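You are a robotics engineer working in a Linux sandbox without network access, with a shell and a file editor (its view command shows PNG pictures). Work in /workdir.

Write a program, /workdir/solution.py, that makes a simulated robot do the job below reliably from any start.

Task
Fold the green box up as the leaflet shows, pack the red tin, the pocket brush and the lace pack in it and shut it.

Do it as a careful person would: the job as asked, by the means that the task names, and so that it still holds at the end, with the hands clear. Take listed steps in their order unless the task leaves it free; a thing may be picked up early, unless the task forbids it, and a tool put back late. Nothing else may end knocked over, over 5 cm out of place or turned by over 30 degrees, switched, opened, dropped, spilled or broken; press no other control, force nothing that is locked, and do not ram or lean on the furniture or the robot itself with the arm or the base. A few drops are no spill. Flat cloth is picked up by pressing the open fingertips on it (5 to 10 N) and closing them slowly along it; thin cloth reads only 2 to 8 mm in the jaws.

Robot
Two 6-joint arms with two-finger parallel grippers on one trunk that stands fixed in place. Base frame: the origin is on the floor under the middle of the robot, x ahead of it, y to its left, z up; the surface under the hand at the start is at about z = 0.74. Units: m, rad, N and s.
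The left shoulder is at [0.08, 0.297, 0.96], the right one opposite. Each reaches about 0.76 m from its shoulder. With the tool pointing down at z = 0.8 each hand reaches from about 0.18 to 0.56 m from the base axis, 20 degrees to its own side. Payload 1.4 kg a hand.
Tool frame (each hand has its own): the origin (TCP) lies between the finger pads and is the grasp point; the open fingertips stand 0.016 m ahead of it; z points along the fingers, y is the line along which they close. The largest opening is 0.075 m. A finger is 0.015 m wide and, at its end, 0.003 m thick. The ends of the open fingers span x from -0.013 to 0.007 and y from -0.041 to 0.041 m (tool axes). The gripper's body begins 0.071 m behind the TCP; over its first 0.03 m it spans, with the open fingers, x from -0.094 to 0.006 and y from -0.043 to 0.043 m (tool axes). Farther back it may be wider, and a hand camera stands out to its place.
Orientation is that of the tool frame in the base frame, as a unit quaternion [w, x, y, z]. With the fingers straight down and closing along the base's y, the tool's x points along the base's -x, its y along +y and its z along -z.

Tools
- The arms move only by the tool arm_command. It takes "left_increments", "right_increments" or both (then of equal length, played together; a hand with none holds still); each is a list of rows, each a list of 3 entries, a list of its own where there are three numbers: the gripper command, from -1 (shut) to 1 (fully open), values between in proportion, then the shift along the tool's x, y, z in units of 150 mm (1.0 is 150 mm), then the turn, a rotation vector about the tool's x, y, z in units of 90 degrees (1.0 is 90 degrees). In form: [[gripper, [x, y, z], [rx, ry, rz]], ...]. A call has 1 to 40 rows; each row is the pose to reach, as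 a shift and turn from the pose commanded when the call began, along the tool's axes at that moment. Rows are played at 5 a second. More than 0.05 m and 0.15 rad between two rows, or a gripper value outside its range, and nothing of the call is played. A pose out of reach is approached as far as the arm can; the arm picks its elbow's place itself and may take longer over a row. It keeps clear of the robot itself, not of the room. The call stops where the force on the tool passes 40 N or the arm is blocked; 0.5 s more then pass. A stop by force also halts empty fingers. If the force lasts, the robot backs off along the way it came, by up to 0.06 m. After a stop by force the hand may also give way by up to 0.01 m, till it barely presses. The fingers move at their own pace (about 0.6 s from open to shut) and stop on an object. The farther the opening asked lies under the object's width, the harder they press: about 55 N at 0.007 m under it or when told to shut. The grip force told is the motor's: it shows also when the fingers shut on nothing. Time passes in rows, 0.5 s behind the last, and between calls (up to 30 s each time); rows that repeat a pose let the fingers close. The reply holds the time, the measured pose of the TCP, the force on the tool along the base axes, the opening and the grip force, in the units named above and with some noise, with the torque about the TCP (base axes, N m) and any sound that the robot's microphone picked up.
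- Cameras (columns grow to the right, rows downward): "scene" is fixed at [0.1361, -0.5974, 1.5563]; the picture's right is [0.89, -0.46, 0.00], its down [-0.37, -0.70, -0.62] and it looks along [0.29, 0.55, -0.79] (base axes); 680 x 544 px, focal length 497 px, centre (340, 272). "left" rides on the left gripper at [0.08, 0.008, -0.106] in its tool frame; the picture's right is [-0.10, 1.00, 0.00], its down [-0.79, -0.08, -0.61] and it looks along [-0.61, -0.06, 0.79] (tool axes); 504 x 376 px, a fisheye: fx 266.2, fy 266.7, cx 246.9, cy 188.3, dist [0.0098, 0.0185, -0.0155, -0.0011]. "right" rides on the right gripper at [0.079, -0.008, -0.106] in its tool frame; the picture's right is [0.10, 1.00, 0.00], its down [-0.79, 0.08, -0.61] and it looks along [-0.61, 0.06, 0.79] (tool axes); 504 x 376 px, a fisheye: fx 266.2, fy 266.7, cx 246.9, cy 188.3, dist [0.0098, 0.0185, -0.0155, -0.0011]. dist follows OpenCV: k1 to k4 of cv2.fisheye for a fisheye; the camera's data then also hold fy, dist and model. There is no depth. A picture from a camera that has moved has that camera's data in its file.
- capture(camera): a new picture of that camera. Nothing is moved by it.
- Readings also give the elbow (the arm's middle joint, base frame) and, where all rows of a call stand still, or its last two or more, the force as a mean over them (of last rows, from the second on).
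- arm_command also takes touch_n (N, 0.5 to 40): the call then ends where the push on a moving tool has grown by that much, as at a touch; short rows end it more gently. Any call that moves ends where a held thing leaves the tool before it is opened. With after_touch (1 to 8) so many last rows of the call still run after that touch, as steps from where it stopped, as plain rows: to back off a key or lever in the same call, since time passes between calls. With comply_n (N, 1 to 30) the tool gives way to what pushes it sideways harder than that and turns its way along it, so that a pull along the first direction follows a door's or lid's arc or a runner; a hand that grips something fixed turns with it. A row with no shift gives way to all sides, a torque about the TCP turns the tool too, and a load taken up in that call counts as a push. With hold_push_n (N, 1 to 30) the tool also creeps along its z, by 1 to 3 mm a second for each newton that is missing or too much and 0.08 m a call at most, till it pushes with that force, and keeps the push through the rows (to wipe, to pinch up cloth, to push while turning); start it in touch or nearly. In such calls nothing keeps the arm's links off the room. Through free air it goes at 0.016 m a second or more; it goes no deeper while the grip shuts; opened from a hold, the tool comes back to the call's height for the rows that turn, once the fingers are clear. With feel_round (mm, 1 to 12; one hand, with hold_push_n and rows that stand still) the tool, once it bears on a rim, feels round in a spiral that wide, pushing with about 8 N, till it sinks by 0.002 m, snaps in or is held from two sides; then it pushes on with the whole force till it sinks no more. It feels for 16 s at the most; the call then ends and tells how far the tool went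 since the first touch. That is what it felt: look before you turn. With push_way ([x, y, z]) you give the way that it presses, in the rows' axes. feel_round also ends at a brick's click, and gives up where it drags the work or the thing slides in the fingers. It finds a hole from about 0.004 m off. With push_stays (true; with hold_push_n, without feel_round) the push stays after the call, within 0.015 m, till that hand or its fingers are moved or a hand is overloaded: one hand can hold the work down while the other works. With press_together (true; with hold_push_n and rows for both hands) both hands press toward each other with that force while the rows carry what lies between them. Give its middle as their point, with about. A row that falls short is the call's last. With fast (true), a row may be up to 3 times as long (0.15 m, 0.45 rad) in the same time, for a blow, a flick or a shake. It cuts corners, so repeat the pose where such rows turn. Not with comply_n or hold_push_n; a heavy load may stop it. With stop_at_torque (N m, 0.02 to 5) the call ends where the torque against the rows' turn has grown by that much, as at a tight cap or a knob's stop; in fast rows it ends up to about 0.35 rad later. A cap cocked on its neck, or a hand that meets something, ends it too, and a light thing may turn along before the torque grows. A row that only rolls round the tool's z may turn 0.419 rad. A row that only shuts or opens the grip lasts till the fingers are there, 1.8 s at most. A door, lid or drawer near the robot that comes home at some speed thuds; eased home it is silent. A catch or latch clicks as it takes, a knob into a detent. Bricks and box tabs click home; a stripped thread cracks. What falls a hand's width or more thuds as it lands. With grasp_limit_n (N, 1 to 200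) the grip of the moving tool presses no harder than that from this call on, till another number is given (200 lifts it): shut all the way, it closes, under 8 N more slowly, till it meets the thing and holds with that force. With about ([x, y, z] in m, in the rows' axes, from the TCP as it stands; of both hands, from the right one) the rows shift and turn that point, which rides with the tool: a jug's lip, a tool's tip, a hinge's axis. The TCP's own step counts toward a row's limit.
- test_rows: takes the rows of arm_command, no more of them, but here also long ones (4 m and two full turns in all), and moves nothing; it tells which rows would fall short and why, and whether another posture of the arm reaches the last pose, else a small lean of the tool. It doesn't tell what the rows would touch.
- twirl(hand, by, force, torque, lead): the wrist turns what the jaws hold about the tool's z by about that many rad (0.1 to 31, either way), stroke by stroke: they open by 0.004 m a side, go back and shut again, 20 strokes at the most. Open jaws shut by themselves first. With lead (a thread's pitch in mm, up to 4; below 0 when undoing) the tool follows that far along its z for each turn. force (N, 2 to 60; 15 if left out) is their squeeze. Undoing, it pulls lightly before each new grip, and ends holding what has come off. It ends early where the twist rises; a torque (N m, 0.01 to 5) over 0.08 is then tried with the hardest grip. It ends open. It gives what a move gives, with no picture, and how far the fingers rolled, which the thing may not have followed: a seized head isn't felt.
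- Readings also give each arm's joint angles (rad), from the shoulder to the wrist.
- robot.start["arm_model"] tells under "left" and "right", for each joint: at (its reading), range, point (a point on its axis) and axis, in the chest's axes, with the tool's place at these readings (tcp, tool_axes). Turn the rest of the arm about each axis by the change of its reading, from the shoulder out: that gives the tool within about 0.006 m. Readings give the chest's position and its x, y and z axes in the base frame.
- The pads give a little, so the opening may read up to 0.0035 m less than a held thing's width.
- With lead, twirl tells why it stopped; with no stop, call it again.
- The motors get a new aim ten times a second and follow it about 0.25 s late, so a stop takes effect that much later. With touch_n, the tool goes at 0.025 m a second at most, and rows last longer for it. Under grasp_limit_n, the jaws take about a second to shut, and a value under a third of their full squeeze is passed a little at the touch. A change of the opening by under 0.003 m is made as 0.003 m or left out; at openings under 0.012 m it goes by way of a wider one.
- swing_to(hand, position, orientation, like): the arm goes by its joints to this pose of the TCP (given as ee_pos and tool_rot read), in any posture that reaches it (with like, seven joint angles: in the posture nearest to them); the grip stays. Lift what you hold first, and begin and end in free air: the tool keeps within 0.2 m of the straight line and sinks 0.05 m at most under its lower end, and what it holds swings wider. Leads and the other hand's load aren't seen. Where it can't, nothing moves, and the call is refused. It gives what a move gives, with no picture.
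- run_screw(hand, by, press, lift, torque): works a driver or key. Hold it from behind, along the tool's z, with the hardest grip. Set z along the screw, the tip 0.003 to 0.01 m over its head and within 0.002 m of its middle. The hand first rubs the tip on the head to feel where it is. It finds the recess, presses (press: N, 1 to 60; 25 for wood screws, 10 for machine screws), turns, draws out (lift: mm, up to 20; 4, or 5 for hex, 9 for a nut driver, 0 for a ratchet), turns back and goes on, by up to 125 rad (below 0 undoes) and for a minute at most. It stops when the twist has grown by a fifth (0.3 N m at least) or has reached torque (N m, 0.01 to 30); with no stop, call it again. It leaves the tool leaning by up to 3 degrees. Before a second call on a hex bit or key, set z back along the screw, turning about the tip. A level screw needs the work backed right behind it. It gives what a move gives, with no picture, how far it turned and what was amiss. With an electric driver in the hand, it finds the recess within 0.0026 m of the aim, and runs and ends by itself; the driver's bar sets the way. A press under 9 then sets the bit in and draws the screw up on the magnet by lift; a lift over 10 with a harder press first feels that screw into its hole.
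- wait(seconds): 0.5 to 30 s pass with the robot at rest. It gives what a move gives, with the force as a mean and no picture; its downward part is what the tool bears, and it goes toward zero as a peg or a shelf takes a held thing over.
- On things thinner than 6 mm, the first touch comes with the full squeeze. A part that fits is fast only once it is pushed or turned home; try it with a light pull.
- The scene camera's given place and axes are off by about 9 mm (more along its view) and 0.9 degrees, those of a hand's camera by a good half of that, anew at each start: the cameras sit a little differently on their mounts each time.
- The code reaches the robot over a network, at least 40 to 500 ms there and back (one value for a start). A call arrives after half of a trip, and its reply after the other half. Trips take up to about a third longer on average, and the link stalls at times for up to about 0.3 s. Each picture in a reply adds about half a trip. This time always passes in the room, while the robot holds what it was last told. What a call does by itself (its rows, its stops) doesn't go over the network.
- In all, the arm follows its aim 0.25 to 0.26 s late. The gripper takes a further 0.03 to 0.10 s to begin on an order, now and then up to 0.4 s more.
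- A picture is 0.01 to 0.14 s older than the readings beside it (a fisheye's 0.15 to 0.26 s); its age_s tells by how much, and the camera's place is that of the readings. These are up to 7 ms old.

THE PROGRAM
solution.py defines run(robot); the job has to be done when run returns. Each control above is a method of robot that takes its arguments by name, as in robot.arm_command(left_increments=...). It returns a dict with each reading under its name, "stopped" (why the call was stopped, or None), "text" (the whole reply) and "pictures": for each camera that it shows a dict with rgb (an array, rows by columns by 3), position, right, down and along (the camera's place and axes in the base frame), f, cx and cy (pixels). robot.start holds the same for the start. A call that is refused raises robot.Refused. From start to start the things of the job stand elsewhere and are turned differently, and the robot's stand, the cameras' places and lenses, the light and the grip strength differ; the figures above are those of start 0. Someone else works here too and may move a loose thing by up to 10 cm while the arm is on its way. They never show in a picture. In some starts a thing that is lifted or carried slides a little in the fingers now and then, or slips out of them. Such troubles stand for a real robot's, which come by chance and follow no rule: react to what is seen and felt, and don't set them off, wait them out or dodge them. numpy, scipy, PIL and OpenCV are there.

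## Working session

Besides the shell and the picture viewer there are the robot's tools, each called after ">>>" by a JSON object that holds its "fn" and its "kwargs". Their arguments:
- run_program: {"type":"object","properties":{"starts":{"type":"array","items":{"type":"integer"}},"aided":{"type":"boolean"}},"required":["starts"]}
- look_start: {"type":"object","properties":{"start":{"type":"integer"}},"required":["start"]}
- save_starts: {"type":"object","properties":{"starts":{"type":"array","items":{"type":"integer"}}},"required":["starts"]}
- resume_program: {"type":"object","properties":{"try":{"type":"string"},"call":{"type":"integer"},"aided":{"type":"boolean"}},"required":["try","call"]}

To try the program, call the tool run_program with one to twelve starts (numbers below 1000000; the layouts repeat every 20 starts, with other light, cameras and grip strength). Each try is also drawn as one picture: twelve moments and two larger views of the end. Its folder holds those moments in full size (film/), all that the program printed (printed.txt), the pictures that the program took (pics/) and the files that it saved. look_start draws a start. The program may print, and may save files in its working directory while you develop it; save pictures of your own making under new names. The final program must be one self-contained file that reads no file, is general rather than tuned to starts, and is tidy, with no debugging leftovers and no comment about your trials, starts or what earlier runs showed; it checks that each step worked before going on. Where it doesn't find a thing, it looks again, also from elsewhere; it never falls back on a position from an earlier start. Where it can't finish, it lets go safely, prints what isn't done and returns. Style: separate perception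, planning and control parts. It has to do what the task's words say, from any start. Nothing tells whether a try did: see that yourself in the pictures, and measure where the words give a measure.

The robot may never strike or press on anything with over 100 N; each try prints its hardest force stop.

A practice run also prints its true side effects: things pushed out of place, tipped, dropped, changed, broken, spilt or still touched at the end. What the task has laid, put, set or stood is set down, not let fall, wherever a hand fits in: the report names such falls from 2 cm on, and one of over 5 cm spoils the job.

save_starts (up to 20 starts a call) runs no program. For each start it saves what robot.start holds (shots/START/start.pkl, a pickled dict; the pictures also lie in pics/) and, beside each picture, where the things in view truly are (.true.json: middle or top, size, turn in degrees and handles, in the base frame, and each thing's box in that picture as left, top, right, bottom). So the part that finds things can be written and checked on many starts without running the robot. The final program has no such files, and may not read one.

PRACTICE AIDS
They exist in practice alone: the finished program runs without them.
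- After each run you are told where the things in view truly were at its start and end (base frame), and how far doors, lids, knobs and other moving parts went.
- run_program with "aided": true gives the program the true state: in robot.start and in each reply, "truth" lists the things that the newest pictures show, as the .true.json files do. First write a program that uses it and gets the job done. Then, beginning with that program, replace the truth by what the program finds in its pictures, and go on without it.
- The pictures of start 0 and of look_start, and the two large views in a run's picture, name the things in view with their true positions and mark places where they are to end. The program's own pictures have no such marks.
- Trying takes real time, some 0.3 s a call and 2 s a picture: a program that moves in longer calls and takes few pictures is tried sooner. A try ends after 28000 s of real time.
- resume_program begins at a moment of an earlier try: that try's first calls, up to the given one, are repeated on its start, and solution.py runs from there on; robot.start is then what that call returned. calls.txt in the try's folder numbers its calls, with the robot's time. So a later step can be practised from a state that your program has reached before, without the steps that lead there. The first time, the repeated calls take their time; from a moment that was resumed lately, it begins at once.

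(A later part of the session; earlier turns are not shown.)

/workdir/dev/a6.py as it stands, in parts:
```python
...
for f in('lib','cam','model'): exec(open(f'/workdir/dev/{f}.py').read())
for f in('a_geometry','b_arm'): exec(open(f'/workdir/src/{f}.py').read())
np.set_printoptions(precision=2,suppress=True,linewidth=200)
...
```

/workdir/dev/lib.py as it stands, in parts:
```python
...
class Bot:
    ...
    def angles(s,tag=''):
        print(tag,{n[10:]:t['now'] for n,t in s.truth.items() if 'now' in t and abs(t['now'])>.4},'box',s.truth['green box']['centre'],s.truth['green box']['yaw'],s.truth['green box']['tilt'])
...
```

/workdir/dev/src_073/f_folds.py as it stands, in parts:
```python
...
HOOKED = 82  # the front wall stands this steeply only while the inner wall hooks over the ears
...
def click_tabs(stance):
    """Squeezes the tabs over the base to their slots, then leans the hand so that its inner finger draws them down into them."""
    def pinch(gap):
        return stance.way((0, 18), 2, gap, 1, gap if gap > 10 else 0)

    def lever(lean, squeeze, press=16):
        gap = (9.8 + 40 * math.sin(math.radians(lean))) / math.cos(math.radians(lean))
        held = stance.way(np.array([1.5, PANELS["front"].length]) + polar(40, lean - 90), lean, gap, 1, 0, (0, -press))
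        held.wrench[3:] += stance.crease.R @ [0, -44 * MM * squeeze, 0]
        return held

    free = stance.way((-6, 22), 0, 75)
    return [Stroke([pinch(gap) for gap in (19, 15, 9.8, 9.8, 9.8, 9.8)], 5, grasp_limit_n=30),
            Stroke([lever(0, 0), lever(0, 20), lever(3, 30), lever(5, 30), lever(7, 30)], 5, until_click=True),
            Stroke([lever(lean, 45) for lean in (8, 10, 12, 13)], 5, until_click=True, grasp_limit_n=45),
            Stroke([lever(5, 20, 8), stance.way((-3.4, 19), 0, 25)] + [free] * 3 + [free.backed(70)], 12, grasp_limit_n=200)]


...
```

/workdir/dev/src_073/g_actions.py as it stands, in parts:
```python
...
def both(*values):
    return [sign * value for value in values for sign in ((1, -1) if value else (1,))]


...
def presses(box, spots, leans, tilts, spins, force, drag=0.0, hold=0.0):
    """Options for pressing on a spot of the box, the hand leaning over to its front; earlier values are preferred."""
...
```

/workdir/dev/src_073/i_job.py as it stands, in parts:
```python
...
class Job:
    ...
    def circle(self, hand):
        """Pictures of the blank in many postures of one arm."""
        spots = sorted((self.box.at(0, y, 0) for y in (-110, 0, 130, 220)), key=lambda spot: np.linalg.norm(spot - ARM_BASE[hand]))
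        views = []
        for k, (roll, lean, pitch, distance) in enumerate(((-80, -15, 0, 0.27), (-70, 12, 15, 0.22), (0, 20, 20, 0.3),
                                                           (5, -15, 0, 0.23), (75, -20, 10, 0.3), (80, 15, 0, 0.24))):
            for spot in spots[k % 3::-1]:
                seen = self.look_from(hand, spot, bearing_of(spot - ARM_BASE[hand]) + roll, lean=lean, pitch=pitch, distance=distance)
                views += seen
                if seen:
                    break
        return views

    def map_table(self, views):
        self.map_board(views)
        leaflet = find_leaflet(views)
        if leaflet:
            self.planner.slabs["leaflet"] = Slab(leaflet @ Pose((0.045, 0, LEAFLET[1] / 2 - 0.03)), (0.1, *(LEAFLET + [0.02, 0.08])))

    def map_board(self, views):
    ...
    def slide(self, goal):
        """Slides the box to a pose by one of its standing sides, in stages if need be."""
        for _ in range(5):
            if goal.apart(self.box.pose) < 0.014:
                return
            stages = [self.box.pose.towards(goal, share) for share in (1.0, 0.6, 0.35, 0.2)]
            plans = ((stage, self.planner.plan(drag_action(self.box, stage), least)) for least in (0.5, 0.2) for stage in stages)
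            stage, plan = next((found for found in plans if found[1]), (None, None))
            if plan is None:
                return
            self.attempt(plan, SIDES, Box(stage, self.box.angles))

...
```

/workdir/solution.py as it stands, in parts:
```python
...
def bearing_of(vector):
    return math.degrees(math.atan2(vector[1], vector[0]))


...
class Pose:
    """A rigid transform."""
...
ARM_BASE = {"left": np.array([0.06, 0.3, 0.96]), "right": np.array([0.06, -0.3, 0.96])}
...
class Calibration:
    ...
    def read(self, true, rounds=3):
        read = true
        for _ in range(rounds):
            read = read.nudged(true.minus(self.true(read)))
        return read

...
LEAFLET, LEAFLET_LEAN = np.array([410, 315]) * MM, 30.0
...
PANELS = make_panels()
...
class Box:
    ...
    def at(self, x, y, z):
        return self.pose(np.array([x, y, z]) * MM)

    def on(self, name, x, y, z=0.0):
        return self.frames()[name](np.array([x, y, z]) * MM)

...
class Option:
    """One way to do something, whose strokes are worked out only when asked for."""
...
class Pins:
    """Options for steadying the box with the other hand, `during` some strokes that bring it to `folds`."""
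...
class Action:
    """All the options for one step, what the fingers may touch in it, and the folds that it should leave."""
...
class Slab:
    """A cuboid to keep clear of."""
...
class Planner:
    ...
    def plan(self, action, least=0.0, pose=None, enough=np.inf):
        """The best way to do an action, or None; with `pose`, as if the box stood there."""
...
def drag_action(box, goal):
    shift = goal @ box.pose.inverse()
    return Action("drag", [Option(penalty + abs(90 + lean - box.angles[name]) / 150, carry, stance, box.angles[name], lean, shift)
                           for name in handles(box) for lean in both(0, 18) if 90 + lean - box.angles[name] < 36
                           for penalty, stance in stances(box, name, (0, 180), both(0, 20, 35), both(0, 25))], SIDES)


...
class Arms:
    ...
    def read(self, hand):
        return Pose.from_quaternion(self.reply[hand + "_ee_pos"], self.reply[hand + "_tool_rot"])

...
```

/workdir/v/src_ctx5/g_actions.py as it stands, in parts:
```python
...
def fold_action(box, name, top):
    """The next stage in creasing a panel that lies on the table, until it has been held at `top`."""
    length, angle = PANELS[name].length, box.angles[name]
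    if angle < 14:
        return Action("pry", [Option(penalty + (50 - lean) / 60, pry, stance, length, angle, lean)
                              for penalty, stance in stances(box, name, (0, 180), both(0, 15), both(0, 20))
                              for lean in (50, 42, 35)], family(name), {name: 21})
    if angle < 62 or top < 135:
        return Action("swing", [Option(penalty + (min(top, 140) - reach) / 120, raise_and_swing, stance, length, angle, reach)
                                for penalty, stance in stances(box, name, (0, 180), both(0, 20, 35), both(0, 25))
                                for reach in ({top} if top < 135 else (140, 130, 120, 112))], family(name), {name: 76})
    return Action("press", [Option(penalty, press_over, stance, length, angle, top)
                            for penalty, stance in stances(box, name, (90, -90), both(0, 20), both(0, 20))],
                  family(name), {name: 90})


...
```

```bash
cd /workdir && cat src/g_actions.py; cat dev/harness.py dev/x1.py dev/lg.sh
```

```text
# =============================================================================
# Planning: the options for each step
# =============================================================================

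SIDES = [("side", 1), ("side", -1)]
WINGS = [("wing", 1), ("wing", -1)]
FRONT_EARS = [("front ear", 1), ("front ear", -1)]
BACK_EARS = [("back ear", 1), ("back ear", -1)]
FRONT = ["front", "rim", "inner"] + FRONT_EARS
LID = ["back", "lid", "flap"] + WINGS
SPINS = (0, 90, 180, 270)
EASY_REACH = 0.535


def both(*values):
    return [sign * value for value in values for sign in ((1, -1) if value else (1,))]


def handles(box):
    """The walls by which the box can be slid about."""
    return [name for name in SIDES if box.angles[name] > 55]


def stances(box, name, spins, tilts, alongs, per_degree=1 / 150):
    creases = {along: box.crease(name, along) for along in alongs}
    return [(abs(tilt) * per_degree + abs(along) / 400, Stance(creases[along], spin, tilt))
            for spin, tilt, along in itertools.product(spins, tilts, alongs)]


def presses(box, spots, leans, tilts, spins, force, drag=0.0, hold=0.0):
    """Options for pressing on a spot of the box, the hand leaning over to its front; earlier values are preferred."""
    def make(spot, lean, tilt, spin):
        R = box.pose.R @ turn((1, 0, 0), lean) @ turn((0, 1, 0), tilt) @ axes_zy(-UP, (1, 0, 0)) @ turn(UP, spin)
        return pin(R, box.at(*spot), force, box.way(0, 1, 0) * drag, hold)

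    return [Option(k / 40 + j / 20 + abs(tilt) / 200, make, spot, lean, tilt, spin)
            for (k, spot), (j, lean), tilt, spin in itertools.product(enumerate(spots), enumerate(leans), tilts, spins)]


def pry_action(box, name):
    return Action("pry", [Option(penalty + (50 - lean) / 33, pry, stance, PANELS[name].length, box.angles[name], lean)
                          for penalty, stance in stances(box, name, (0, 180), both(0, 7, 15), both(0, 20), 1 / 18)
                          for lean in (50, 42, 35)], family(name), {name: 21})


def swing_action(box, name, tops):
    return Action("swing", [Option(penalty + (tops[0] - top) / 120, raise_and_swing, stance, PANELS[name].length,
                                   box.angles[name], top, outcome={name: KEEP * top + 2})
                            for penalty, stance in stances(box, name, (0, 180), both(0, 20, 35), both(0, 25))
                            for top in tops], family(name))


def press_action(box, name):
    return Action("press", [Option(penalty, press_over, stance, PANELS[name].length, box.angles[name], 150)
                            for penalty, stance in stances(box, name, (90, -90), both(0, 20), both(0, 20))],
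                  family(name), dict.fromkeys(family(name), -18) | {name: 90})


def fold_over_action(box, name):
    return Action("fold", [Option(penalty + (38 - lean) / 50, fold_over, stance, PANELS[name].length, box.angles[name], 158, lean)
                           for penalty, stance in stances(box, name, (0, 180), both(0, 15), both(0, 20))
                           for lean in (38, 32)], family(name), {name: 93})


def crease_action(box, name):
    """The next stage in creasing a panel that lies on the table. The card keeps only part of each fold."""
    angle = box.angles[name]
    if angle < 14:
        return pry_action(box, name)
    if name in SIDES:
        tops = (140,) if handles(box) else (140, 130, 120, 112)
        return swing_action(box, name, tops) if angle < 77 else press_action(box, name)
    if name in WINGS:
        return swing_action(box, name, (128, 120)) if angle < 60 else fold_over_action(box, name)
    return swing_action(box, name, (125,))


def ear_action(box, name):
    angle, up = box.angles[name], np.sign(box.crease(name).R[2, 1])
    spots = [(0, -180, 3), (60, -185, 3), (-60, -185, 3)] if box.angles["front"] < HOOKED else [(x, -78, 62) for x in both(0, 50)]
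    pins = Pins(presses(box, spots, (25, 45), both(0, 25), SPINS, 7)
                + presses(box, [(0, 180, 3), (0, 250, 3)], (-25, -45), both(0, 25), SPINS, 7), FRONT + ["lid"])
    grips = [(tilt, Stance(box.crease(name, up * 8), spin, tilt - up * 90)) for spin in (0, 180) for tilt in both(0, 10, 20)]
    return Action("ear", [Option(abs(tilt) / 150 + (152 - top) / 30, roll_ear, stance, angle, top, pins=pins,
                                 outcome={name: KEEP * top + 2})
                          for tilt, stance in grips if ear_radius(stance) < 46 for top in (152, 146, 138)],
                  [name, PANELS[name].parent])


def roll_action(box):
    pins = Pins(presses(box, [(0, 30, 3), (0, 18, 3)], (-25, -18, -32), both(0, 20), (90, 270), 11), ["base"], during=slice(1, -3))
    return Action("roll", [Option(penalty, roll_over, stance, box.angles["front"], box.angles["inner"], pins=pins)
                           for penalty, stance in stances(box, "front", (0, 180), both(0, 12, 25, 35), (0,))],
                  FRONT, dict.fromkeys(FRONT, 90))


def seat_action(box, force):
    spots = [(x, -76, 65) for x in both(0, 30)]
    return Action("seat", presses(box, spots, (-10, -20, 0), both(0, 20, 35), SPINS, force), FRONT)


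def base_pins(box, folds):
    return Pins(presses(box, [(0, y, 3) for y in (5, -10, 20)], (25, 32, 18), both(0, 15), SPINS, 12),
                ["base"], folds)


def lift_action(box):
    pins = base_pins(box, {"back": 55})
    return Action("lift", [Option((50 - top) / 40 + abs(tilt) / 150 + abs(along) / 400, lift_lid, box, along, spin, tilt, top,
                                  pins=pins)
                           for top, spin, tilt, along in itertools.product((50, 42), (0, 180), both(0, 15, 30), both(0, 25))],
                  LID, {"back": 18})


def raise_action(box):
    back, lid = box.angles["back"], box.angles["lid"]
    pins = {top: base_pins(box, {"back": top, "lid": lid + 12}) for top in (89, 82, 75)}
    return Action("raise", [Option(penalty + (89 - top) / 40, raise_back, stance, back, lid, top, pins=pins[top])
                            for penalty, stance in stances(box, "back", (0, 180), both(0, 15, 30), (0,))
                            for top in pins], LID, {"back": 42})


def shut_action(box, slips=0):
    if box.angles["back"] + box.angles["lid"] > 162:
        spots = [(x, -50, 65) for x in both(0, 25)]
        return Action("press shut", presses(box, spots, both(0, 15), both(0, 20), SPINS, 15, hold=5.0), LID,
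                      dict.fromkeys(LID, 90))
    pins = {side: Pins(presses(box, [(side * x, min(2 * slips - 71, -67), 63) for x in (35, 48)], (70, 64, 76), both(0, 20), (90, 270), 16, 3),
                       FRONT, {"back": 90, "lid": 55}, slice(2, 5)) for side in (1, -1)}
    return Action("shut", [Option(abs(tilt) / 150 + abs(along) / 200, shut, Stance(box.crease("back", along), spin, tilt),
                                  *(box.angles[name] for name in LID[:3]), pins=pins[np.sign(along)])
                           for spin, tilt, along in itertools.product((0, 180), both(0, 10, 20, 28), both(25, 40))],
                  LID + FRONT, dict.fromkeys(LID + BACK_EARS, 90))


def drag_action(box, goal):
    shift = goal @ box.pose.inverse()
    return Action("drag", [Option(penalty + abs(90 + lean - box.angles[name]) / 150, carry, stance, box.angles[name], lean, shift)
                           for name in handles(box) for lean in both(0, 18) if 90 + lean - box.angles[name] < 36
                           for penalty, stance in stances(box, name, (0, 180), both(0, 20, 35), both(0, 25))], SIDES)


def item_yaws(name):
    return range(0, 360, 30 if name == "red tin" else 180)


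def pick_action(name, item):
    def make(yaw, tilt, lean):
        spun = Slab(item.pose @ Pose(R=turn(UP, yaw)), 2 * item.half)
        return pick(spun, spun.pose.R @ turn((1, 0, 0), lean) @ turn((0, 1, 0), tilt) @ DOWN)

    return Action("pick", [Option(abs(tilt) / 150 + abs(lean) / 50, make, yaw, tilt, lean)
                           for yaw, tilt, lean in itertools.product(item_yaws(name), both(0, 12, 24, 34), both(0, 8))],
                  [name, "board"])


def rake_action(slabs, name, least=0.0):
    """Draws an item into easy reach, or by `least` if it is there already, as far as the other goods leave room."""
    item, hand = slabs[name], nearer_hand(slabs[name].pose.p)
    inward = (ARM_BASE[hand] - item.pose.p) * [1, 1, 0]
    way = item.pose.R[:, 1] * np.sign(item.pose.R[:, 1] @ inward)
    way = way if way @ unit(inward) > 0.6 and name != "red tin" else unit(inward)
    room = [slabs[each].distance(item.pose.p + way * item.half[1]) - 6 * MM for each in GOODS if each != name and each in slabs]
    distance = min([max(np.linalg.norm(inward) - EASY_REACH, least), *room])
    return Action("rake", [Option(tilt / 150 + abs(spin) / 900, rake, item, way, distance, tilt, spin)
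                           for tilt, spin in itertools.product((10, 20, 28, 36, 44, 52), both(0, 90)) if distance > 18 * MM],
                  [name, "board"], hands=[hand])


def put_action(box, name, hand, grip):
    """`grip` is the item's pose in the tool's frame. The flat goods lie on the robot's side of the box, the tin beyond."""
    near, size = -np.sign(box.pose.R[0, 0]), GOODS[name]
    x, y = {"red tin": (-45, 6), "pocket brush": (31, 34), "lace pack": (32, -19)}[name]

    def make(yaw, dx, dy, lean):
        tipped = turn((1, 0, 0), lean)
        lift = CARD + size[2] / 2 + size[1] / 2 * abs(tipped[2, 1])
        pose = box.pose @ Pose(((x + dx) * near * MM, (y + dy) * MM, lift), turn(UP, yaw) @ tipped)
        return put(pose @ grip.inverse(), size[1])

    shifts = [(0, 0), (0, -16), (0, 16)] if name == "red tin" else [(0, 0), (-4, 3)]
    return Action("put", [Option(math.hypot(*shift) / 200 + abs(lean) / 60, make, yaw, *shift, lean)
                          for yaw, shift, lean in itertools.product(item_yaws(name), shifts, both(0, 8, 15))],
                  ["base", name], hands=[hand])


def plan_transfer(planner, name, least):
    """The worth of the best pair of a pick and a put for an item, the plan for that pick, and the grip that it gives."""
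    item, best = planner.slabs[name], (least, None, None)
    action = pick_action(name, item)
    for option, hand in itertools.product(sorted(action.options, key=lambda option: option.penalty), HANDS):
        taking = planner.plan(Action("pick", [option], action.touched, hands=[hand]), max(best[0] + option.penalty, 0.15))
        if taking:
            grip = taking.strokes[1].ways[0].pose.inverse() @ item.pose
            setting = planner.plan(put_action(planner.box, name, hand, grip), max(best[0], 0.05))
            if setting and setting.worth > best[0]:
                best = (min(taking.worth, setting.worth), taking, grip)
    return best



import pickle, os, re, sys, time, glob
np.set_printoptions(precision=1,suppress=True,linewidth=200)
class Spy:
    """dev wrapper: prints unusual reply lines, collects truth"""
    def __init__(s,robot):
        s._r=robot; s.start=robot.start; s.Refused=robot.Refused; s.truth={}; s.n=0; s._note(robot.start)
    def _note(s,rep):
        for t in rep.get('truth') or []: s.truth[t['name']]=t
        s.fresh=[t['name'] for t in rep.get('truth') or []]
    def __getattr__(s,name):
        def f(**k):
            rep=getattr(s._r,name)(**k); s._note(rep); s.n+=1
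            if name!='capture':
                for l in rep['text'].split('\n'):
                    if not re.match(r'(stops so far|left_|right_|chest|time_s|(left|right) joints allow)',l): log('  !',s.n,name,l[:200])
            return rep
        return f
Arms.force=lambda self,hand:np.array(self.reply.get(hand+'_mean force',self.reply[hand+'_contact_force']))
def log(*a):
    with open('log.txt','a') as f: print(*a,file=f)
def ckname(r): return '/workdir/ck/%.1f_%s.pkl'%(r['time_s'],'_'.join('%.3f'%v for v in r['left_ee_pos']+r['right_ee_pos']))
def enc(o):
    if isinstance(o,Pose): return ('Pose',o.p,o.R)
    if isinstance(o,Box): return ('Box',enc(o.pose),o.angles)
    if isinstance(o,Slab): return ('Slab',enc(o.pose),o.half*2)
    if isinstance(o,dict): return {k:enc(v) for k,v in o.items()}
    if isinstance(o,list): return [enc(v) for v in o]
    return o
def dec(o):
    if isinstance(o,tuple) and isinstance(o[0],str) and o[0] in('Pose','Box','Slab'): return Pose(o[1],o[2]) if o[0]=='Pose' else {'Box':Box,'Slab':Slab}[o[0]](dec(o[1]),o[2])
    if isinstance(o,dict): return {k:dec(v) for k,v in o.items()}
    if isinstance(o,list): return [dec(v) for v in o]
    return o
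def overlay(view,box,name=None):
    im=np.ascontiguousarray(view.rgb[...,::-1]).copy(); im=cv2.resize(im,None,fx=1.5,fy=1.5)
    im[cv2.resize(view.blocked,None,fx=1.5,fy=1.5)>.5,0]|=64
    for n,f in box.frames().items():
        P=f(EDGES[n][0]); uv=view.project(P); d=np.linalg.norm(P-view.pose.p,axis=1); vis=cast(box.frames(),view.pose.p,(P-view.pose.p)/d[:,None])[0]>d-.005
        for u,v in zip(uv,vis):
            if v and abs(u).max()<2000: cv2.circle(im,(int((u[0]*1.5+.25)*16),int((u[1]*1.5+.25)*16)),16,(0,0,255),-1,shift=4)
    if name: cv2.imwrite(name,im)
    return im
NAMES={'front':'front wall','rim':'wall top','inner':'inner wall','back':'back wall','lid':'lid','flap':'lid flap'}
for _s,_n in((1,'right'),(-1,'left')): NAMES|={('side',_s):_n+' side',('front ear',_s):_n+' front ear',('back ear',_s):_n+' back ear',('wing',_s):_n+' lid wing'}
def tangles(robot):
    out={k:robot.truth['green box '+n]['now'] for k,n in NAMES.items() if 'green box '+n in robot.truth}
    for n,t in robot.truth.items():
        if 'flap' in n and 'now' in t: out['flap']=t['now']
    return out
def short(n): return n[:2] if isinstance(n,str) else ''.join(w[0] for w in n[0].split())+'+-'[n[1]<0]
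def astr(a,ref=None): return ' '.join('%s%.0f'%(short(k),v) for k,v in a.items() if abs(v-(ref[k] if ref else 0))>1.5)
def pstr(p): return '(%.0f,%.0f,%.0f)'%(p.p[0]*1000,p.p[1]*1000,p.yaw()%360)
def encview(v): return {a:enc(b) if a!='blocked' else np.packbits(b>.5) for a,b in v.__dict__.items() if a in('name','given','pose','focal','centre','lens','doubt','read','blocked','tint')}|{'png':cv2.imencode('.png',v.rgb)[1]}
def decview(d):
    v=View.__new__(View); v.__dict__.update(dec(d)); v.rgb=cv2.imdecode(d['png'],1); v.blocked=np.unpackbits(d['blocked']).reshape(v.rgb.shape[:2]).astype(np.float32); v.balance(v.tint)
    if v.name=='scene': v.block_slab(ROBOT_PLATE)
    return v
def load(f):
    d=pickle.load(open(f,'rb')); vs=d.pop('views'); return dec(d)|{'views':[decview(v) for v in vs]}
STEPS='survey raise_sides turn_ears roll_front crease_lid raise_back pack shut'.split()
class Dev(Job):
    """logging, checkpoints and dumps"""
    def __init__(s,robot):
        s.robot=Spy(robot); super().__init__(s.robot); s.step=0; s.off=np.zeros(6); s.count=0; s.tag=''; look=s.cameras.look
        def spy(n): s.seen=look(n); return s.seen
        play=s.arms.play
        def pl(h,S):
            r=play(h,S)
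            if r: log('  stopped',h,r[:40],s.arms.lag(h)*1000)
            return r
        s.arms.play=pl
        s.cameras.look=spy
    def save(s):
        A=s.arms; A.wait(.5)
        d=dict(cal={h:c.values for h,c in A.calibration.items()},cmd=enc(A.commanded),way={h:(enc(w.pose),w.opening,w.wrench) for h,w in A.way.items()},n=s.robot.n,truth=s.robot.truth,
               own=enc({k:v for k,v in s.__dict__.items() if k not in('robot','arms','cameras','planner','seen')}),box=enc(s.box),slabs=enc(s.planner.slabs),tints=s.cameras.tints,scene=enc(s.cameras.scene),clicks=A.clicks)
        pickle.dump(d,open(ckname(A.reply),'wb')); return s.robot.n
    def restore(s,f=None):
        A=s.arms
        if f is None:
            if s.robot.start['time_s']<1: return
            f=ckname(s.robot.start)
            if not os.path.exists(f):
                key=lambda n:np.array([float(v) for v in n[12:-4].split('_')]); f=min(glob.glob('/workdir/ck/*'),key=lambda n:np.abs((key(n)-key(f))*[.001,1,1,1,1,1,1]).sum()); print('nearest ck',f)
        d=pickle.load(open(f,'rb')); s.robot.n=d['n']; s.robot.truth=d['truth']; A.clicks=d['clicks']
        A.calibration={h:Calibration(h,v) for h,v in d['cal'].items()}; A.commanded=dec(d['cmd']); A.way={h:Way(dec(w[0]),*w[1:]) for h,w in d['way'].items()}
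        s.__dict__.update(dec(d['own'])); s.planner.set_box(dec(d['box'])); s.planner.slabs=dec(d['slabs']); s.cameras.tints=d['tints']; s.cameras.scene=dec(d['scene'])
    def dump(s,kind,views,**k):
        s.count+=1; pickle.dump(enc(dict(tag=s.tag,true=tangles(s.robot),truth=s.robot.truth,off=s.off,slabs=s.planner.slabs,board=s.board)|k)|dict(views=[encview(v) for v in views]),open('%s%03d.pkl'%(kind,s.count),'wb'))
    def true_pose(s):
        tb=s.robot.truth['green box']; return Pose.planar(*tb['centre'][:2],.74,tb['yaw'])
    def map_table(s,views):
        if not s.cameras.scene: return super().map_table(views)
        if 'green box' in s.robot.truth: s.off=s.box.pose.minus(s.true_pose())
        s.dump('sur',views,box=s.box); super().map_table(views); L=s.planner.slabs.get('leaflet')
        log('survey',len(views),'box',pstr(s.box.pose),'off',s.off*[1e3,1e3,1e3,57,57,57],'board',s.board and pstr(s.board),'leaflet',L and pstr(L.pose@Pose((-.045,0,-.1275))))
    def perform(s,plan):
        a=plan.option.arguments; s.tag='%s %s r%.2f p%.2f#%d%s'%(plan.action.name,plan.hand[0],plan.rating,plan.option.penalty,plan.action.options.index(plan.option),' pin' if plan.pin else '')
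        return super().perform(plan)
    def observe(s,hand,worked,*outcomes):
        old=s.box; t0=s.arms.reply['time_s']; LAST.clear()
        try: super().observe(hand,worked,*outcomes)
        finally:
            if LAST: s.dump('obs',LAST['views'],box=LAST['guesses'][0],prev=old,hinges=worked,fixed=s.locked,fit=LAST['fit'].box)
        d=(outcomes[0] if outcomes else old).pose.inverse()@s.box.pose; tb=s.robot.truth.get('green box',{}); tr=tangles(s.robot); F=LAST['fit']
        err=' '.join('%s%.0f'%(short(k),tr[k]) for k in tr if abs(s.box.angles[k]-tr[k])>(2.5 if k==worked[0] else 6))
        log('%d t%.0f o%d %s: %s%s | v%d %.2f at %s d %s %.1f%s'%(s.save(),s.arms.reply['time_s'],s.count,s.tag,astr(s.box.angles,old.angles),err and ' TRUE '+err,len(LAST['views']),F.matched/F.expected,pstr(s.box.pose),np.round(d.p[:2]*1000).astype(int),d.yaw(),' TILT %s'%tb['tilt'] if tb.get('tilt',0)>1 else '')); s.tag=''
    def drift(s,hand):
        r=super().drift(hand); s.dump('app',[s.seen],box=s.box); T=s.arms.pose(hand); s.tag+=' ~%s'%('MOVED' if r is None else '%.0f'%(1000*T.apart(r@T,.05))); return r
    def find(s,name):
        try: super().find(name)
        finally: s.dump('goo',[s.seen],box=s.box)
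        log(s.save(),'t%.0f o%d goods'%(s.arms.reply['time_s'],s.count),name,s.box.pose.inverse()(s.planner.slabs[name].pose.p)*1000,s.robot.truth.get(name,{}).get('tilt'))
    def item_drift(s,hand,name):
        p=s.planner.slabs[name].pose; r=super().item_drift(hand,name); s.dump('gap',[s.seen],box=s.box); log('  item drift',r and '%.0f'%(1000*p.apart(r@p,.04))); return r
    def transfer(s,name,taking,grip):
        log('  transfer',taking.action.name,taking.hand,'%.2f'%taking.worth,taking.option.arguments[-3:]); return super().transfer(name,taking,grip)
Aided=Dev
LAST={}; _track=track
def track(views,guesses,*a):
    F=_track(views,guesses,*a); LAST.update(views=views,guesses=guesses,fit=F); return F
def drive(J,last='shut'):
    J.restore()
    try:
        while J.step<=STEPS.index(last):
            getattr(J,STEPS[J.step])(); J.step+=1; log(J.save(),'DONE',STEPS[J.step-1],'t%.0f'%J.arms.reply['time_s'],astr(tangles(J.robot)))
    except Failure as e: log('FAILED',e); print('FAILED',STEPS[J.step],e)
    J.park(*HANDS); J.cameras.look('scene'); print('END',astr(tangles(J.robot)))
def peek(J,tag,h,frame,names,cam='scene'):
    J.cameras.look(cam); A=J.arms; I=frame.inverse(); o=np.array(TIP)*MM; P=A.pose(h)(o); t=tangles(J.robot)
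    print(f"{tag} tip={I(P)*1000} lag={I.R@(P-A.way[h].pose(o))*1000} F={I.R@A.force(h)} gap={A.gap(h)*1000:.1f} eff={I.R@A.effort[h]}",*['%s %.0f'%(short(n),t[n]) for n in names])
def run(robot): drive(Aided(robot))
#!/bin/sh
# compact log
for r in "$@"; do echo "== $r"; grep -v "left the tool" $r/log.txt | sed -E 's/ t[0-9]+ / /; s/ r1.00//; s/ p0.00//; s/ \| v3 0\.[789][0-9]/ |/; s/ at \([0-9,-]*\)//; s/ d \[ ?-?[0-5] +-?[0-5]\] -?[01]\.[0-9]//; s/ \|$//; s/ ~[012]\b//g; s/arm_command //' | cut -c1-140 | tr '\n' ';' ; echo; done
```

```bash
cd /workdir && cat src/*.py > solution.py && python3 -m py_compile solution.py && awk 'length>128{print FILENAME": "FNR": "length}' src/*.py; python3 - <<'E'
import ast,re,collections
s=open('/workdir/solution.py').read(); t=ast.parse(s)
words=collections.Counter(re.findall(r'[A-Za-z_]\w*',s))
for n in ast.walk(t):
    if isinstance(n,(ast.FunctionDef,ast.ClassDef)) and words[n.name]<2: print('unused def',n.name)
    if isinstance(n,ast.Name) and isinstance(n.ctx,ast.Store) and words[n.id]<2: print('unused name',n.id)
    if isinstance(n,ast.Attribute) and isinstance(n.ctx,ast.Store) and words[n.attr]<2: print('unused attr',n.attr)
    if isinstance(n,ast.FunctionDef):
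        loads={x.id for x in ast.walk(n) if isinstance(x,ast.Name) and isinstance(x.ctx,ast.Load)}
        for a in n.args.args:
            if a.arg not in loads and a.arg!='self': print('unused arg',n.name,a.arg)
        for x in ast.walk(n):
            if isinstance(x,ast.Name) and isinstance(x.ctx,ast.Store) and x.id not in loads and x.id!='_': print('unused local',n.name,x.id)
for m in ('contextlib','copy','functools','itertools','math','re'): print(m,len(re.findall(r'\b'+m+r'\.',s)))
E
```

```text
src/f_folds.py: 190: 129
src/g_actions.py: 60: 130
src/g_actions.py: 80: 130
src/g_actions.py: 91: 131
src/g_actions.py: 128: 143
src/g_actions.py: 138: 130
src/i_job.py: 91: 131
src/i_job.py: 96: 134
src/i_job.py: 106: 133
src/i_job.py: 221: 129
unused def run
unused def __matmul__
unused def __call__
contextlib 1
copy 3
functools 1
itertools 16
math 83
re 3
```

```bash
cd /workdir && python3 - <<'E'
def sub(f,a,b):
    p='/workdir/src/'+f; s=open(p).read(); assert s.count(a)==1,(f,a,s.count(a)); open(p,'w').write(s.replace(a,b))
sub('f_folds.py','''"""Squeezes the tabs over the base to their slots, then leans the hand so that its inner finger draws them down into them."""''',
 '''"""Squeezes the tabs over the base to their slots, then leans the hand so that its inner finger draws them in."""''')
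sub('g_actions.py','''    return Action("fold", [Option(penalty + (38 - lean) / 50, fold_over, stance, PANELS[name].length, box.angles[name], 158, lean)
''','''    length, angle = PANELS[name].length, box.angles[name]
    return Action("fold", [Option(penalty + (38 - lean) / 50, fold_over, stance, length, angle, 158, lean)
''')
sub('g_actions.py','''    spots = [(0, -180, 3), (60, -185, 3), (-60, -185, 3)] if box.angles["front"] < HOOKED else [(x, -78, 62) for x in both(0, 50)]
''','''    on_rim = box.angles["front"] >= HOOKED
    spots = [(x, -78, 62) for x in both(0, 50)] if on_rim else [(0, -180, 3), (60, -185, 3), (-60, -185, 3)]
''')
sub('g_actions.py','''    pins = Pins(presses(box, [(0, 30, 3), (0, 18, 3)], (-25, -18, -32), both(0, 20), (90, 270), 11), ["base"], during=slice(1, -3))
''','''    pins = Pins(presses(box, [(0, 30, 3), (0, 18, 3)], (-25, -18, -32), both(0, 20), (90, 270), 11), ["base"],
                during=slice(1, -3))
''')
sub('g_actions.py','''    pins = {side: Pins(presses(box, [(side * x, min(2 * slips - 71, -67), 63) for x in (35, 48)], (70, 64, 76), both(0, 20), (90, 270), 16, 3),
''','''    rim = min(2 * slips - 71, -67)
    pins = {side: Pins(presses(box, [(side * x, rim, 63) for x in (35, 48)], (70, 64, 76), both(0, 20), (90, 270), 16, 3),
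''')
sub('g_actions.py','''    return Action("drag", [Option(penalty + abs(90 + lean - box.angles[name]) / 150, carry, stance, box.angles[name], lean, shift)
                           for name in handles(box) for lean in both(0, 18) if 90 + lean - box.angles[name] < 36
''','''    walls = [(name, box.angles[name]) for name in handles(box)]
    return Action("drag", [Option(penalty + abs(90 + lean - angle) / 150, carry, stance, angle, lean, shift)
                           for name, angle in walls for lean in both(0, 18) if 90 + lean - angle < 36
''')
sub('i_job.py','''        spots = sorted((self.box.at(0, y, 0) for y in (-110, 0, 130, 220)), key=lambda spot: np.linalg.norm(spot - ARM_BASE[hand]))
        views = []
''','''        base, views = ARM_BASE[hand], []
        spots = sorted((self.box.at(0, y, 0) for y in (-110, 0, 130, 220)), key=lambda spot: np.linalg.norm(spot - base))
''')
sub('i_job.py','''bearing_of(spot - ARM_BASE[hand]) + roll, lean=lean''','''bearing_of(spot - base) + roll, lean=lean''')
sub('i_job.py','''            self.planner.slabs["leaflet"] = Slab(leaflet @ Pose((0.045, 0, LEAFLET[1] / 2 - 0.03)), (0.1, *(LEAFLET + [0.02, 0.08])))
''','''            middle = leaflet @ Pose((0.045, 0, LEAFLET[1] / 2 - 0.03))
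            self.planner.slabs["leaflet"] = Slab(middle, (0.1, *(LEAFLET + [0.02, 0.08])))
''')
E
cat src/*.py > solution.py && python3 -m py_compile solution.py && awk 'length>128{print FILENAME": "FNR": "length}' src/*.py; head -5 solution.py
```

```text
src/i_job.py: 222: 129
import contextlib
import copy
import functools
import itertools
import math
```

```bash
cd /workdir && python3 - <<'E'
def sub(f,a,b):
    p='/workdir/src/'+f; s=open(p).read(); assert s.count(a)==1,(f,a,s.count(a)); open(p,'w').write(s.replace(a,b))
sub('a_geometry.py','import contextlib\n','''"""Folds a flat green mailer box, packs a tin, a brush and a lace pack in it, and shuts it.

Perception fits a hinged model of the box to the pictures, planning chooses among the ways to make each fold, and
control plays the chosen strokes on the soft arms. The job looks at the box after every stroke before it goes on.
"""

import contextlib
''')
sub('i_job.py','''            plans = ((stage, self.planner.plan(drag_action(self.box, stage), least)) for least in (0.5, 0.2) for stage in stages)
''','''            plans = ((stage, self.planner.plan(drag_action(self.box, stage), least))
                     for least in (0.5, 0.2) for stage in stages)
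''')
E
cat src/*.py > solution.py && python3 -m py_compile solution.py; df -h /workdir | tail -1
```

```text
/dev/vda        252G  5.1G   77G   7% /
```

>>> {"fn": "run_program", "kwargs": {"starts": [46,50]}}

```text
start 46: the program ran to its end; ended at 2208 s after 906 calls; force stops 0; side effects: none; picture: runs/074_start46/film.png
truly, at the start (base frame, m): green box middle [0.394, -0.192, 0.741], turned -4.0 degrees; red tin middle [0.238, 0.274, 0.757], turned -96.0 degrees; green box inside top [0.395, -0.19, 0.743], turned -4.0 degrees; pocket brush middle [0.323, 0.265, 0.758], turned -96.0 degrees; lace pack middle [0.402, 0.256, 0.756], turned -96.0 degrees; green box left back ear middle [0.281, -0.077, 0.741], turned to 0.0 degrees (shut 90.0, open 0.0); goods board middle [0.313, 0.266, 0.744], turned -96.0 degrees; green box left side middle [0.274, -0.184, 0.741], turned to -0.0 degrees (shut 90.0, open 0.0); green box left lid wing middle [0.299, 0.034, 0.741], turned to 0.0 degrees (shut 90.0, open 0.0); green box lid flap middle [0.414, 0.125, 0.741], turned to 0.0 degrees (shut 90.0, open 0.0); green box back wall middle [0.401, -0.081, 0.741], turned to -0.0 degrees (shut 90.0, open 0.0); green box lid middle [0.408, 0.024, 0.741], turned to 0.0 degrees (shut 90.0, open 0.0); green box left front ear middle [0.268, -0.292, 0.741], turned to -0.0 degrees (shut 90.0, open 0.0); green box right back ear middle [0.521, -0.092, 0.741], turned to 0.0 degrees (shut 90.0, open 0.0); green box front wall middle [0.388, -0.303, 0.741], turned to -0.0 degrees (shut 90.0, open 0.0); green box right lid wing middle [0.517, 0.021, 0.741], turned to 0.0 degrees (shut 90.0, open 0.0)
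truly, at the end (base frame, m): goods board middle [0.313, 0.266, 0.744], turned -96.0 degrees; green box back wall middle [0.425, 0.161, 0.771], turned to 87.8 degrees (shut 90.0, open 0.0); green box left lid wing middle [0.322, 0.105, 0.778], turned to 93.7 degrees (shut 90.0, open 0.0); green box left side middle [0.316, 0.103, 0.771], turned to 89.5 degrees (shut 90.0, open 0.0)
truly, parts that move: green box left back ear turns from 90 (shut) to 0 (open) degrees: 0 at the start, -28.2 to 151.3 on the way, 89.5 at the end; green box left side turns from 90 (shut) to 0 (open) degrees: -0 at the start, -0 to 148.3 on the way, 89.5 at the end; green box left lid wing turns from 90 (shut) to 0 (open) degrees: 0 at the start, 0 to 158.5 on the way, 93.7 at the end; green box lid flap turns from 90 (shut) to 0 (open) degrees: 0 at the start, 0 to 124 on the way, 88.1 at the end; green box back wall turns from 90 (shut) to 0 (open) degrees: -0 at the start, -1 to 90.4 on the way, 87.8 at the end; green box lid turns from 90 (shut) to 0 (open) degrees: 0 at the start, -0.6 to 91.6 on the way, 91.6 at the end; green box left front ear turns from 90 (shut) to 0 (open) degrees: -0 at the start, -27.8 to 151.4 on the way, 89.6 at the end; green box right back ear turns from 90 (shut) to 0 (open) degrees: 0 at the start, -26.1 to 151.4 on the way, 89.5 at the end

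start 50: the program ran to its end; ended at 2419 s after 936 calls; force stops 0; side effects: none; picture: runs/074_start50/film.png
truly, at the start (base frame, m): green box middle [0.285, -0.21, 0.741], turned -163.0 degrees; red tin middle [0.405, 0.219, 0.757], turned 135.0 degrees; green box inside top [0.285, -0.212, 0.743], turned -163.0 degrees; pocket brush middle [0.344, 0.159, 0.758], turned 135.0 degrees; lace pack middle [0.287, 0.103, 0.756], turned 135.0 degrees; green box front wall middle [0.253, -0.104, 0.741], turned to -0.0 degrees (shut 90.0, open 0.0); green box wall top middle [0.243, -0.073, 0.741], turned to -0.0 degrees (shut 90.0, open 0.0); green box left side middle [0.4, -0.175, 0.741], turned to 0.0 degrees (shut 90.0, open 0.0); green box right side middle [0.169, -0.245, 0.741], turned to -0.0 degrees (shut 90.0, open 0.0); green box left front ear middle [0.369, -0.072, 0.741], turned to -0.0 degrees (shut 90.0, open 0.0); green box back wall middle [0.317, -0.316, 0.741], turned to -0.0 degrees (shut 90.0, open 0.0); green box inner wall middle [0.234, -0.042, 0.741], turned to -0.0 degrees (shut 90.0, open 0.0); green box right front ear middle [0.138, -0.142, 0.741], turned to -0.0 degrees (shut 90.0, open 0.0); green box left back ear middle [0.431, -0.278, 0.741], turned to 0.0 degrees (shut 90.0, open 0.0); green box right back ear middle [0.201, -0.348, 0.741], turned to 0.0 degrees (shut 90.0, open 0.0); green box lid middle [0.347, -0.417, 0.741], turned to 0.0 degrees (shut 90.0, open 0.0)
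truly, at the end (base frame, m): green box inside top [0.368, -0.198, 0.743], turned 163.0 degrees; green box right back ear middle [0.286, -0.253, 0.771], turned to 89.5 degrees (shut 90.0, open 0.0); green box back wall middle [0.344, -0.275, 0.771], turned to 87.8 degrees (shut 90.0, open 0.0); goods board middle [0.351, 0.166, 0.744], turned 135.0 degrees; green box lid middle [0.366, -0.203, 0.8], turned to 91.4 degrees (shut 90.0, open 0.0); green box right lid wing middle [0.285, -0.175, 0.778], turned to 93.3 degrees (shut 90.0, open 0.0); green box right side middle [0.28, -0.169, 0.771], turned to 89.3 degrees (shut 90.0, open 0.0)
truly, parts that move: green box front wall turns from 90 (shut) to 0 (open) degrees: -0 at the start, -2 to 90.6 on the way, 89.5 at the end; green box wall top turns from 90 (shut) to 0 (open) degrees: -0 at the start, -4.4 to 98 on the way, 85.8 at the end; green box left side turns from 90 (shut) to 0 (open) degrees: 0 at the start, 0 to 146.8 on the way, 89.2 at the end; green box right side turns from 90 (shut) to 0 (open) degrees: -0 at the start, -0 to 150.7 on the way, 89.3 at the end; green box left front ear turns from 90 (shut) to 0 (open) degrees: -0 at the start, -25 to 151.8 on the way, 89.6 at the end; green box back wall turns from 90 (shut) to 0 (open) degrees: -0 at the start, -0.2 to 90.4 on the way, 87.8 at the end; green box inner wall turns from 90 (shut) to 0 (open) degrees: -0 at the start, -0 to 110 on the way, 93.5 at the end; green box right front ear turns from 90 (shut) to 0 (open) degrees: -0 at the start, -37.7 to 151.6 on the way, 89.6 at the end
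```

View /workdir/runs/074_start46/film.png

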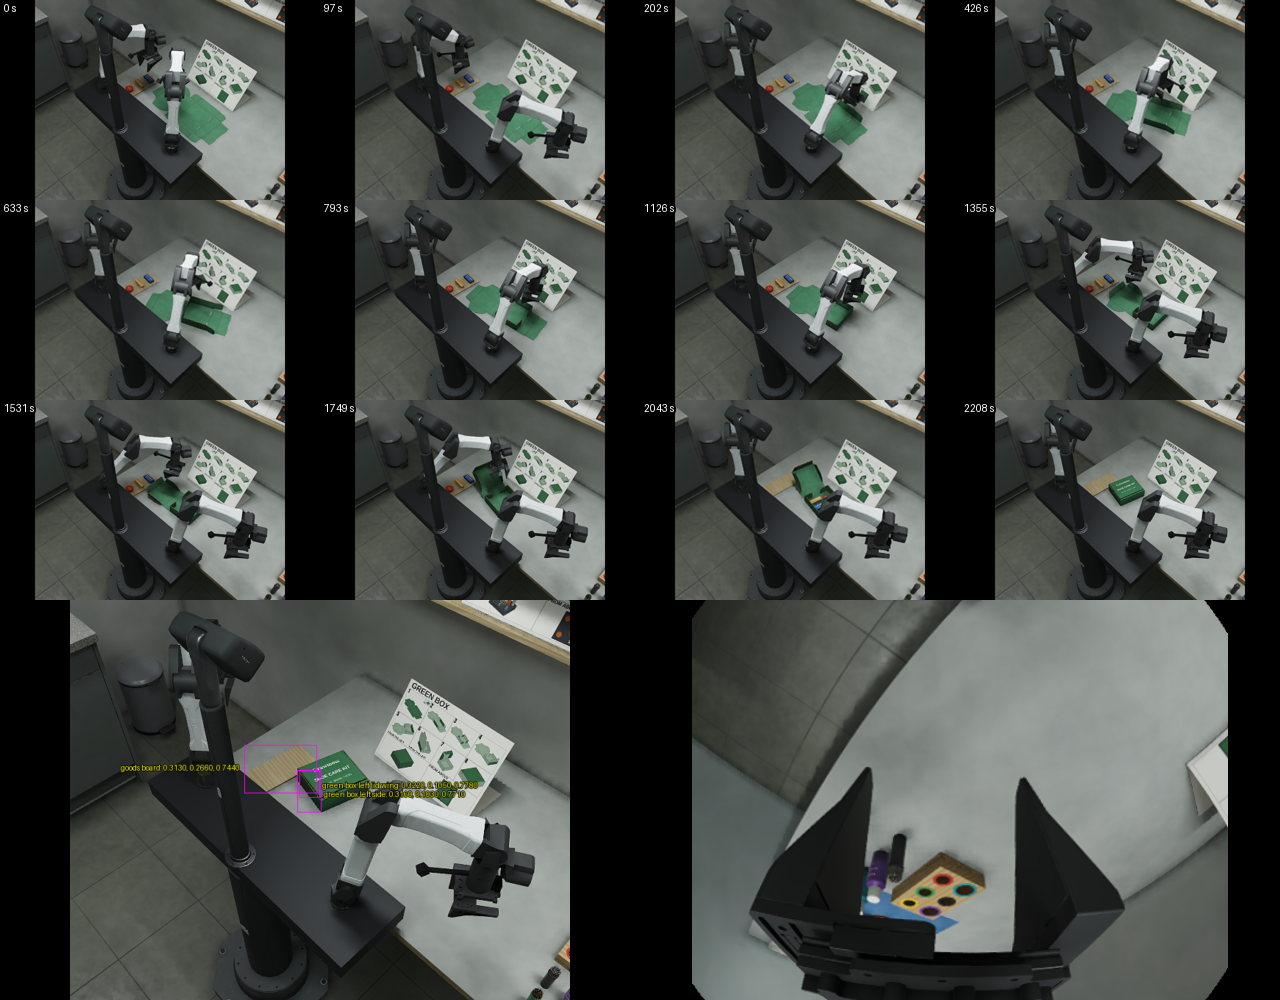

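View /workdir/runs/074_start50/film.png

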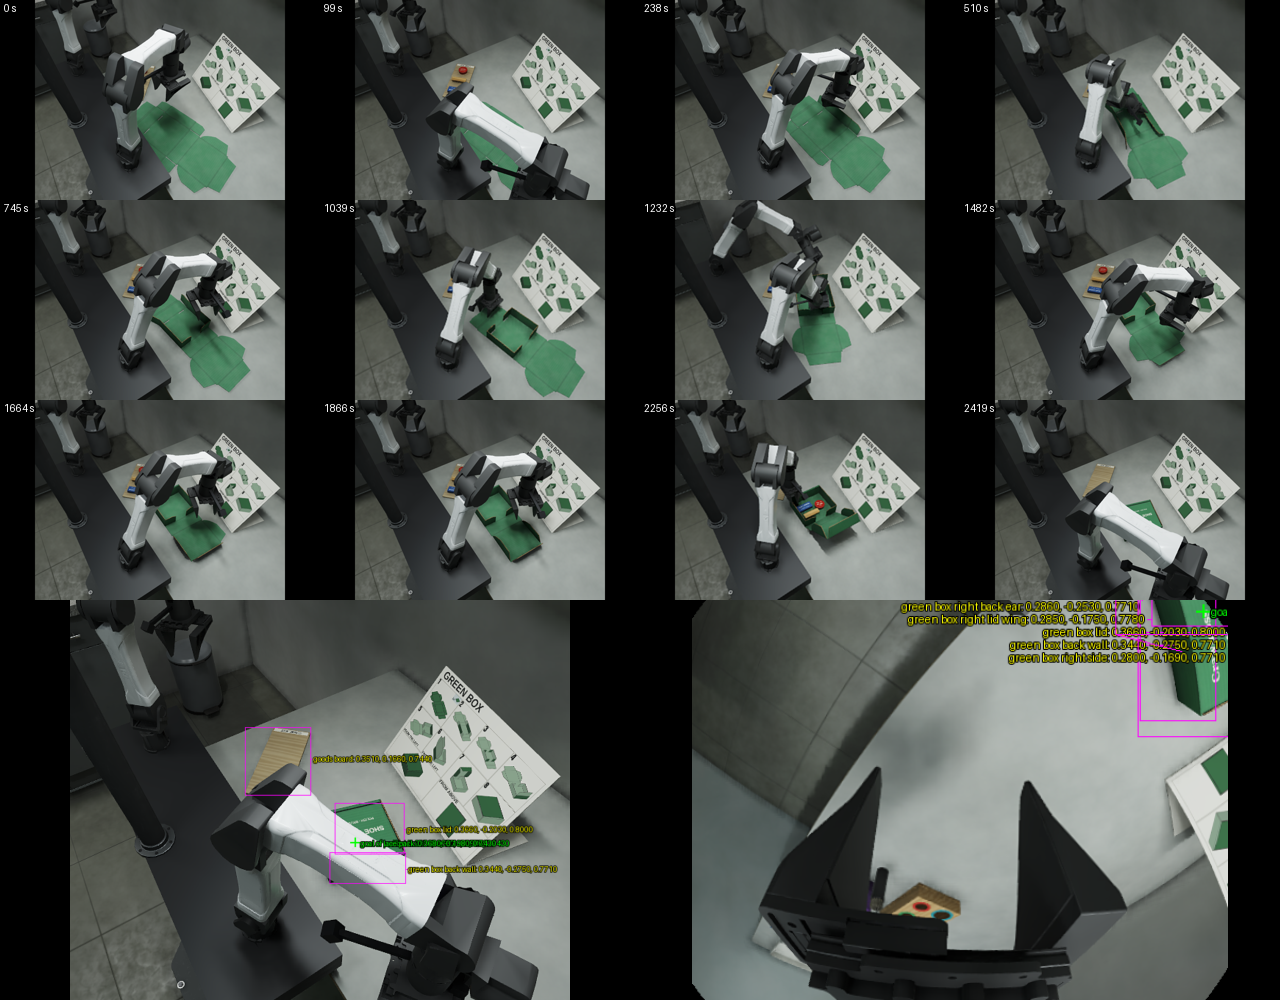

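```bash
cd /workdir; for r in runs/074*; do echo $r; cat $r/printed.txt; ls $r; ls $r/pics | wc -l; ls $r/pics | tail -4; tail -3 $r/calls.txt; done
```

```text
runs/074_start46
calls.txt
film
film.png
pics
printed.txt
solution.py
382
952_left.json
952_left.png
957_right.json
957_right.png
904 2200.0 s wait
905 2200.3 s capture
906 2207.7 s arm_command
runs/074_start50
calls.txt
film
film.png
pics
printed.txt
solution.py
400
981_right.json
981_right.png
985_left.json
985_left.png
934 2410.8 s wait
935 2411.3 s capture
936 2418.6 s arm_command
```

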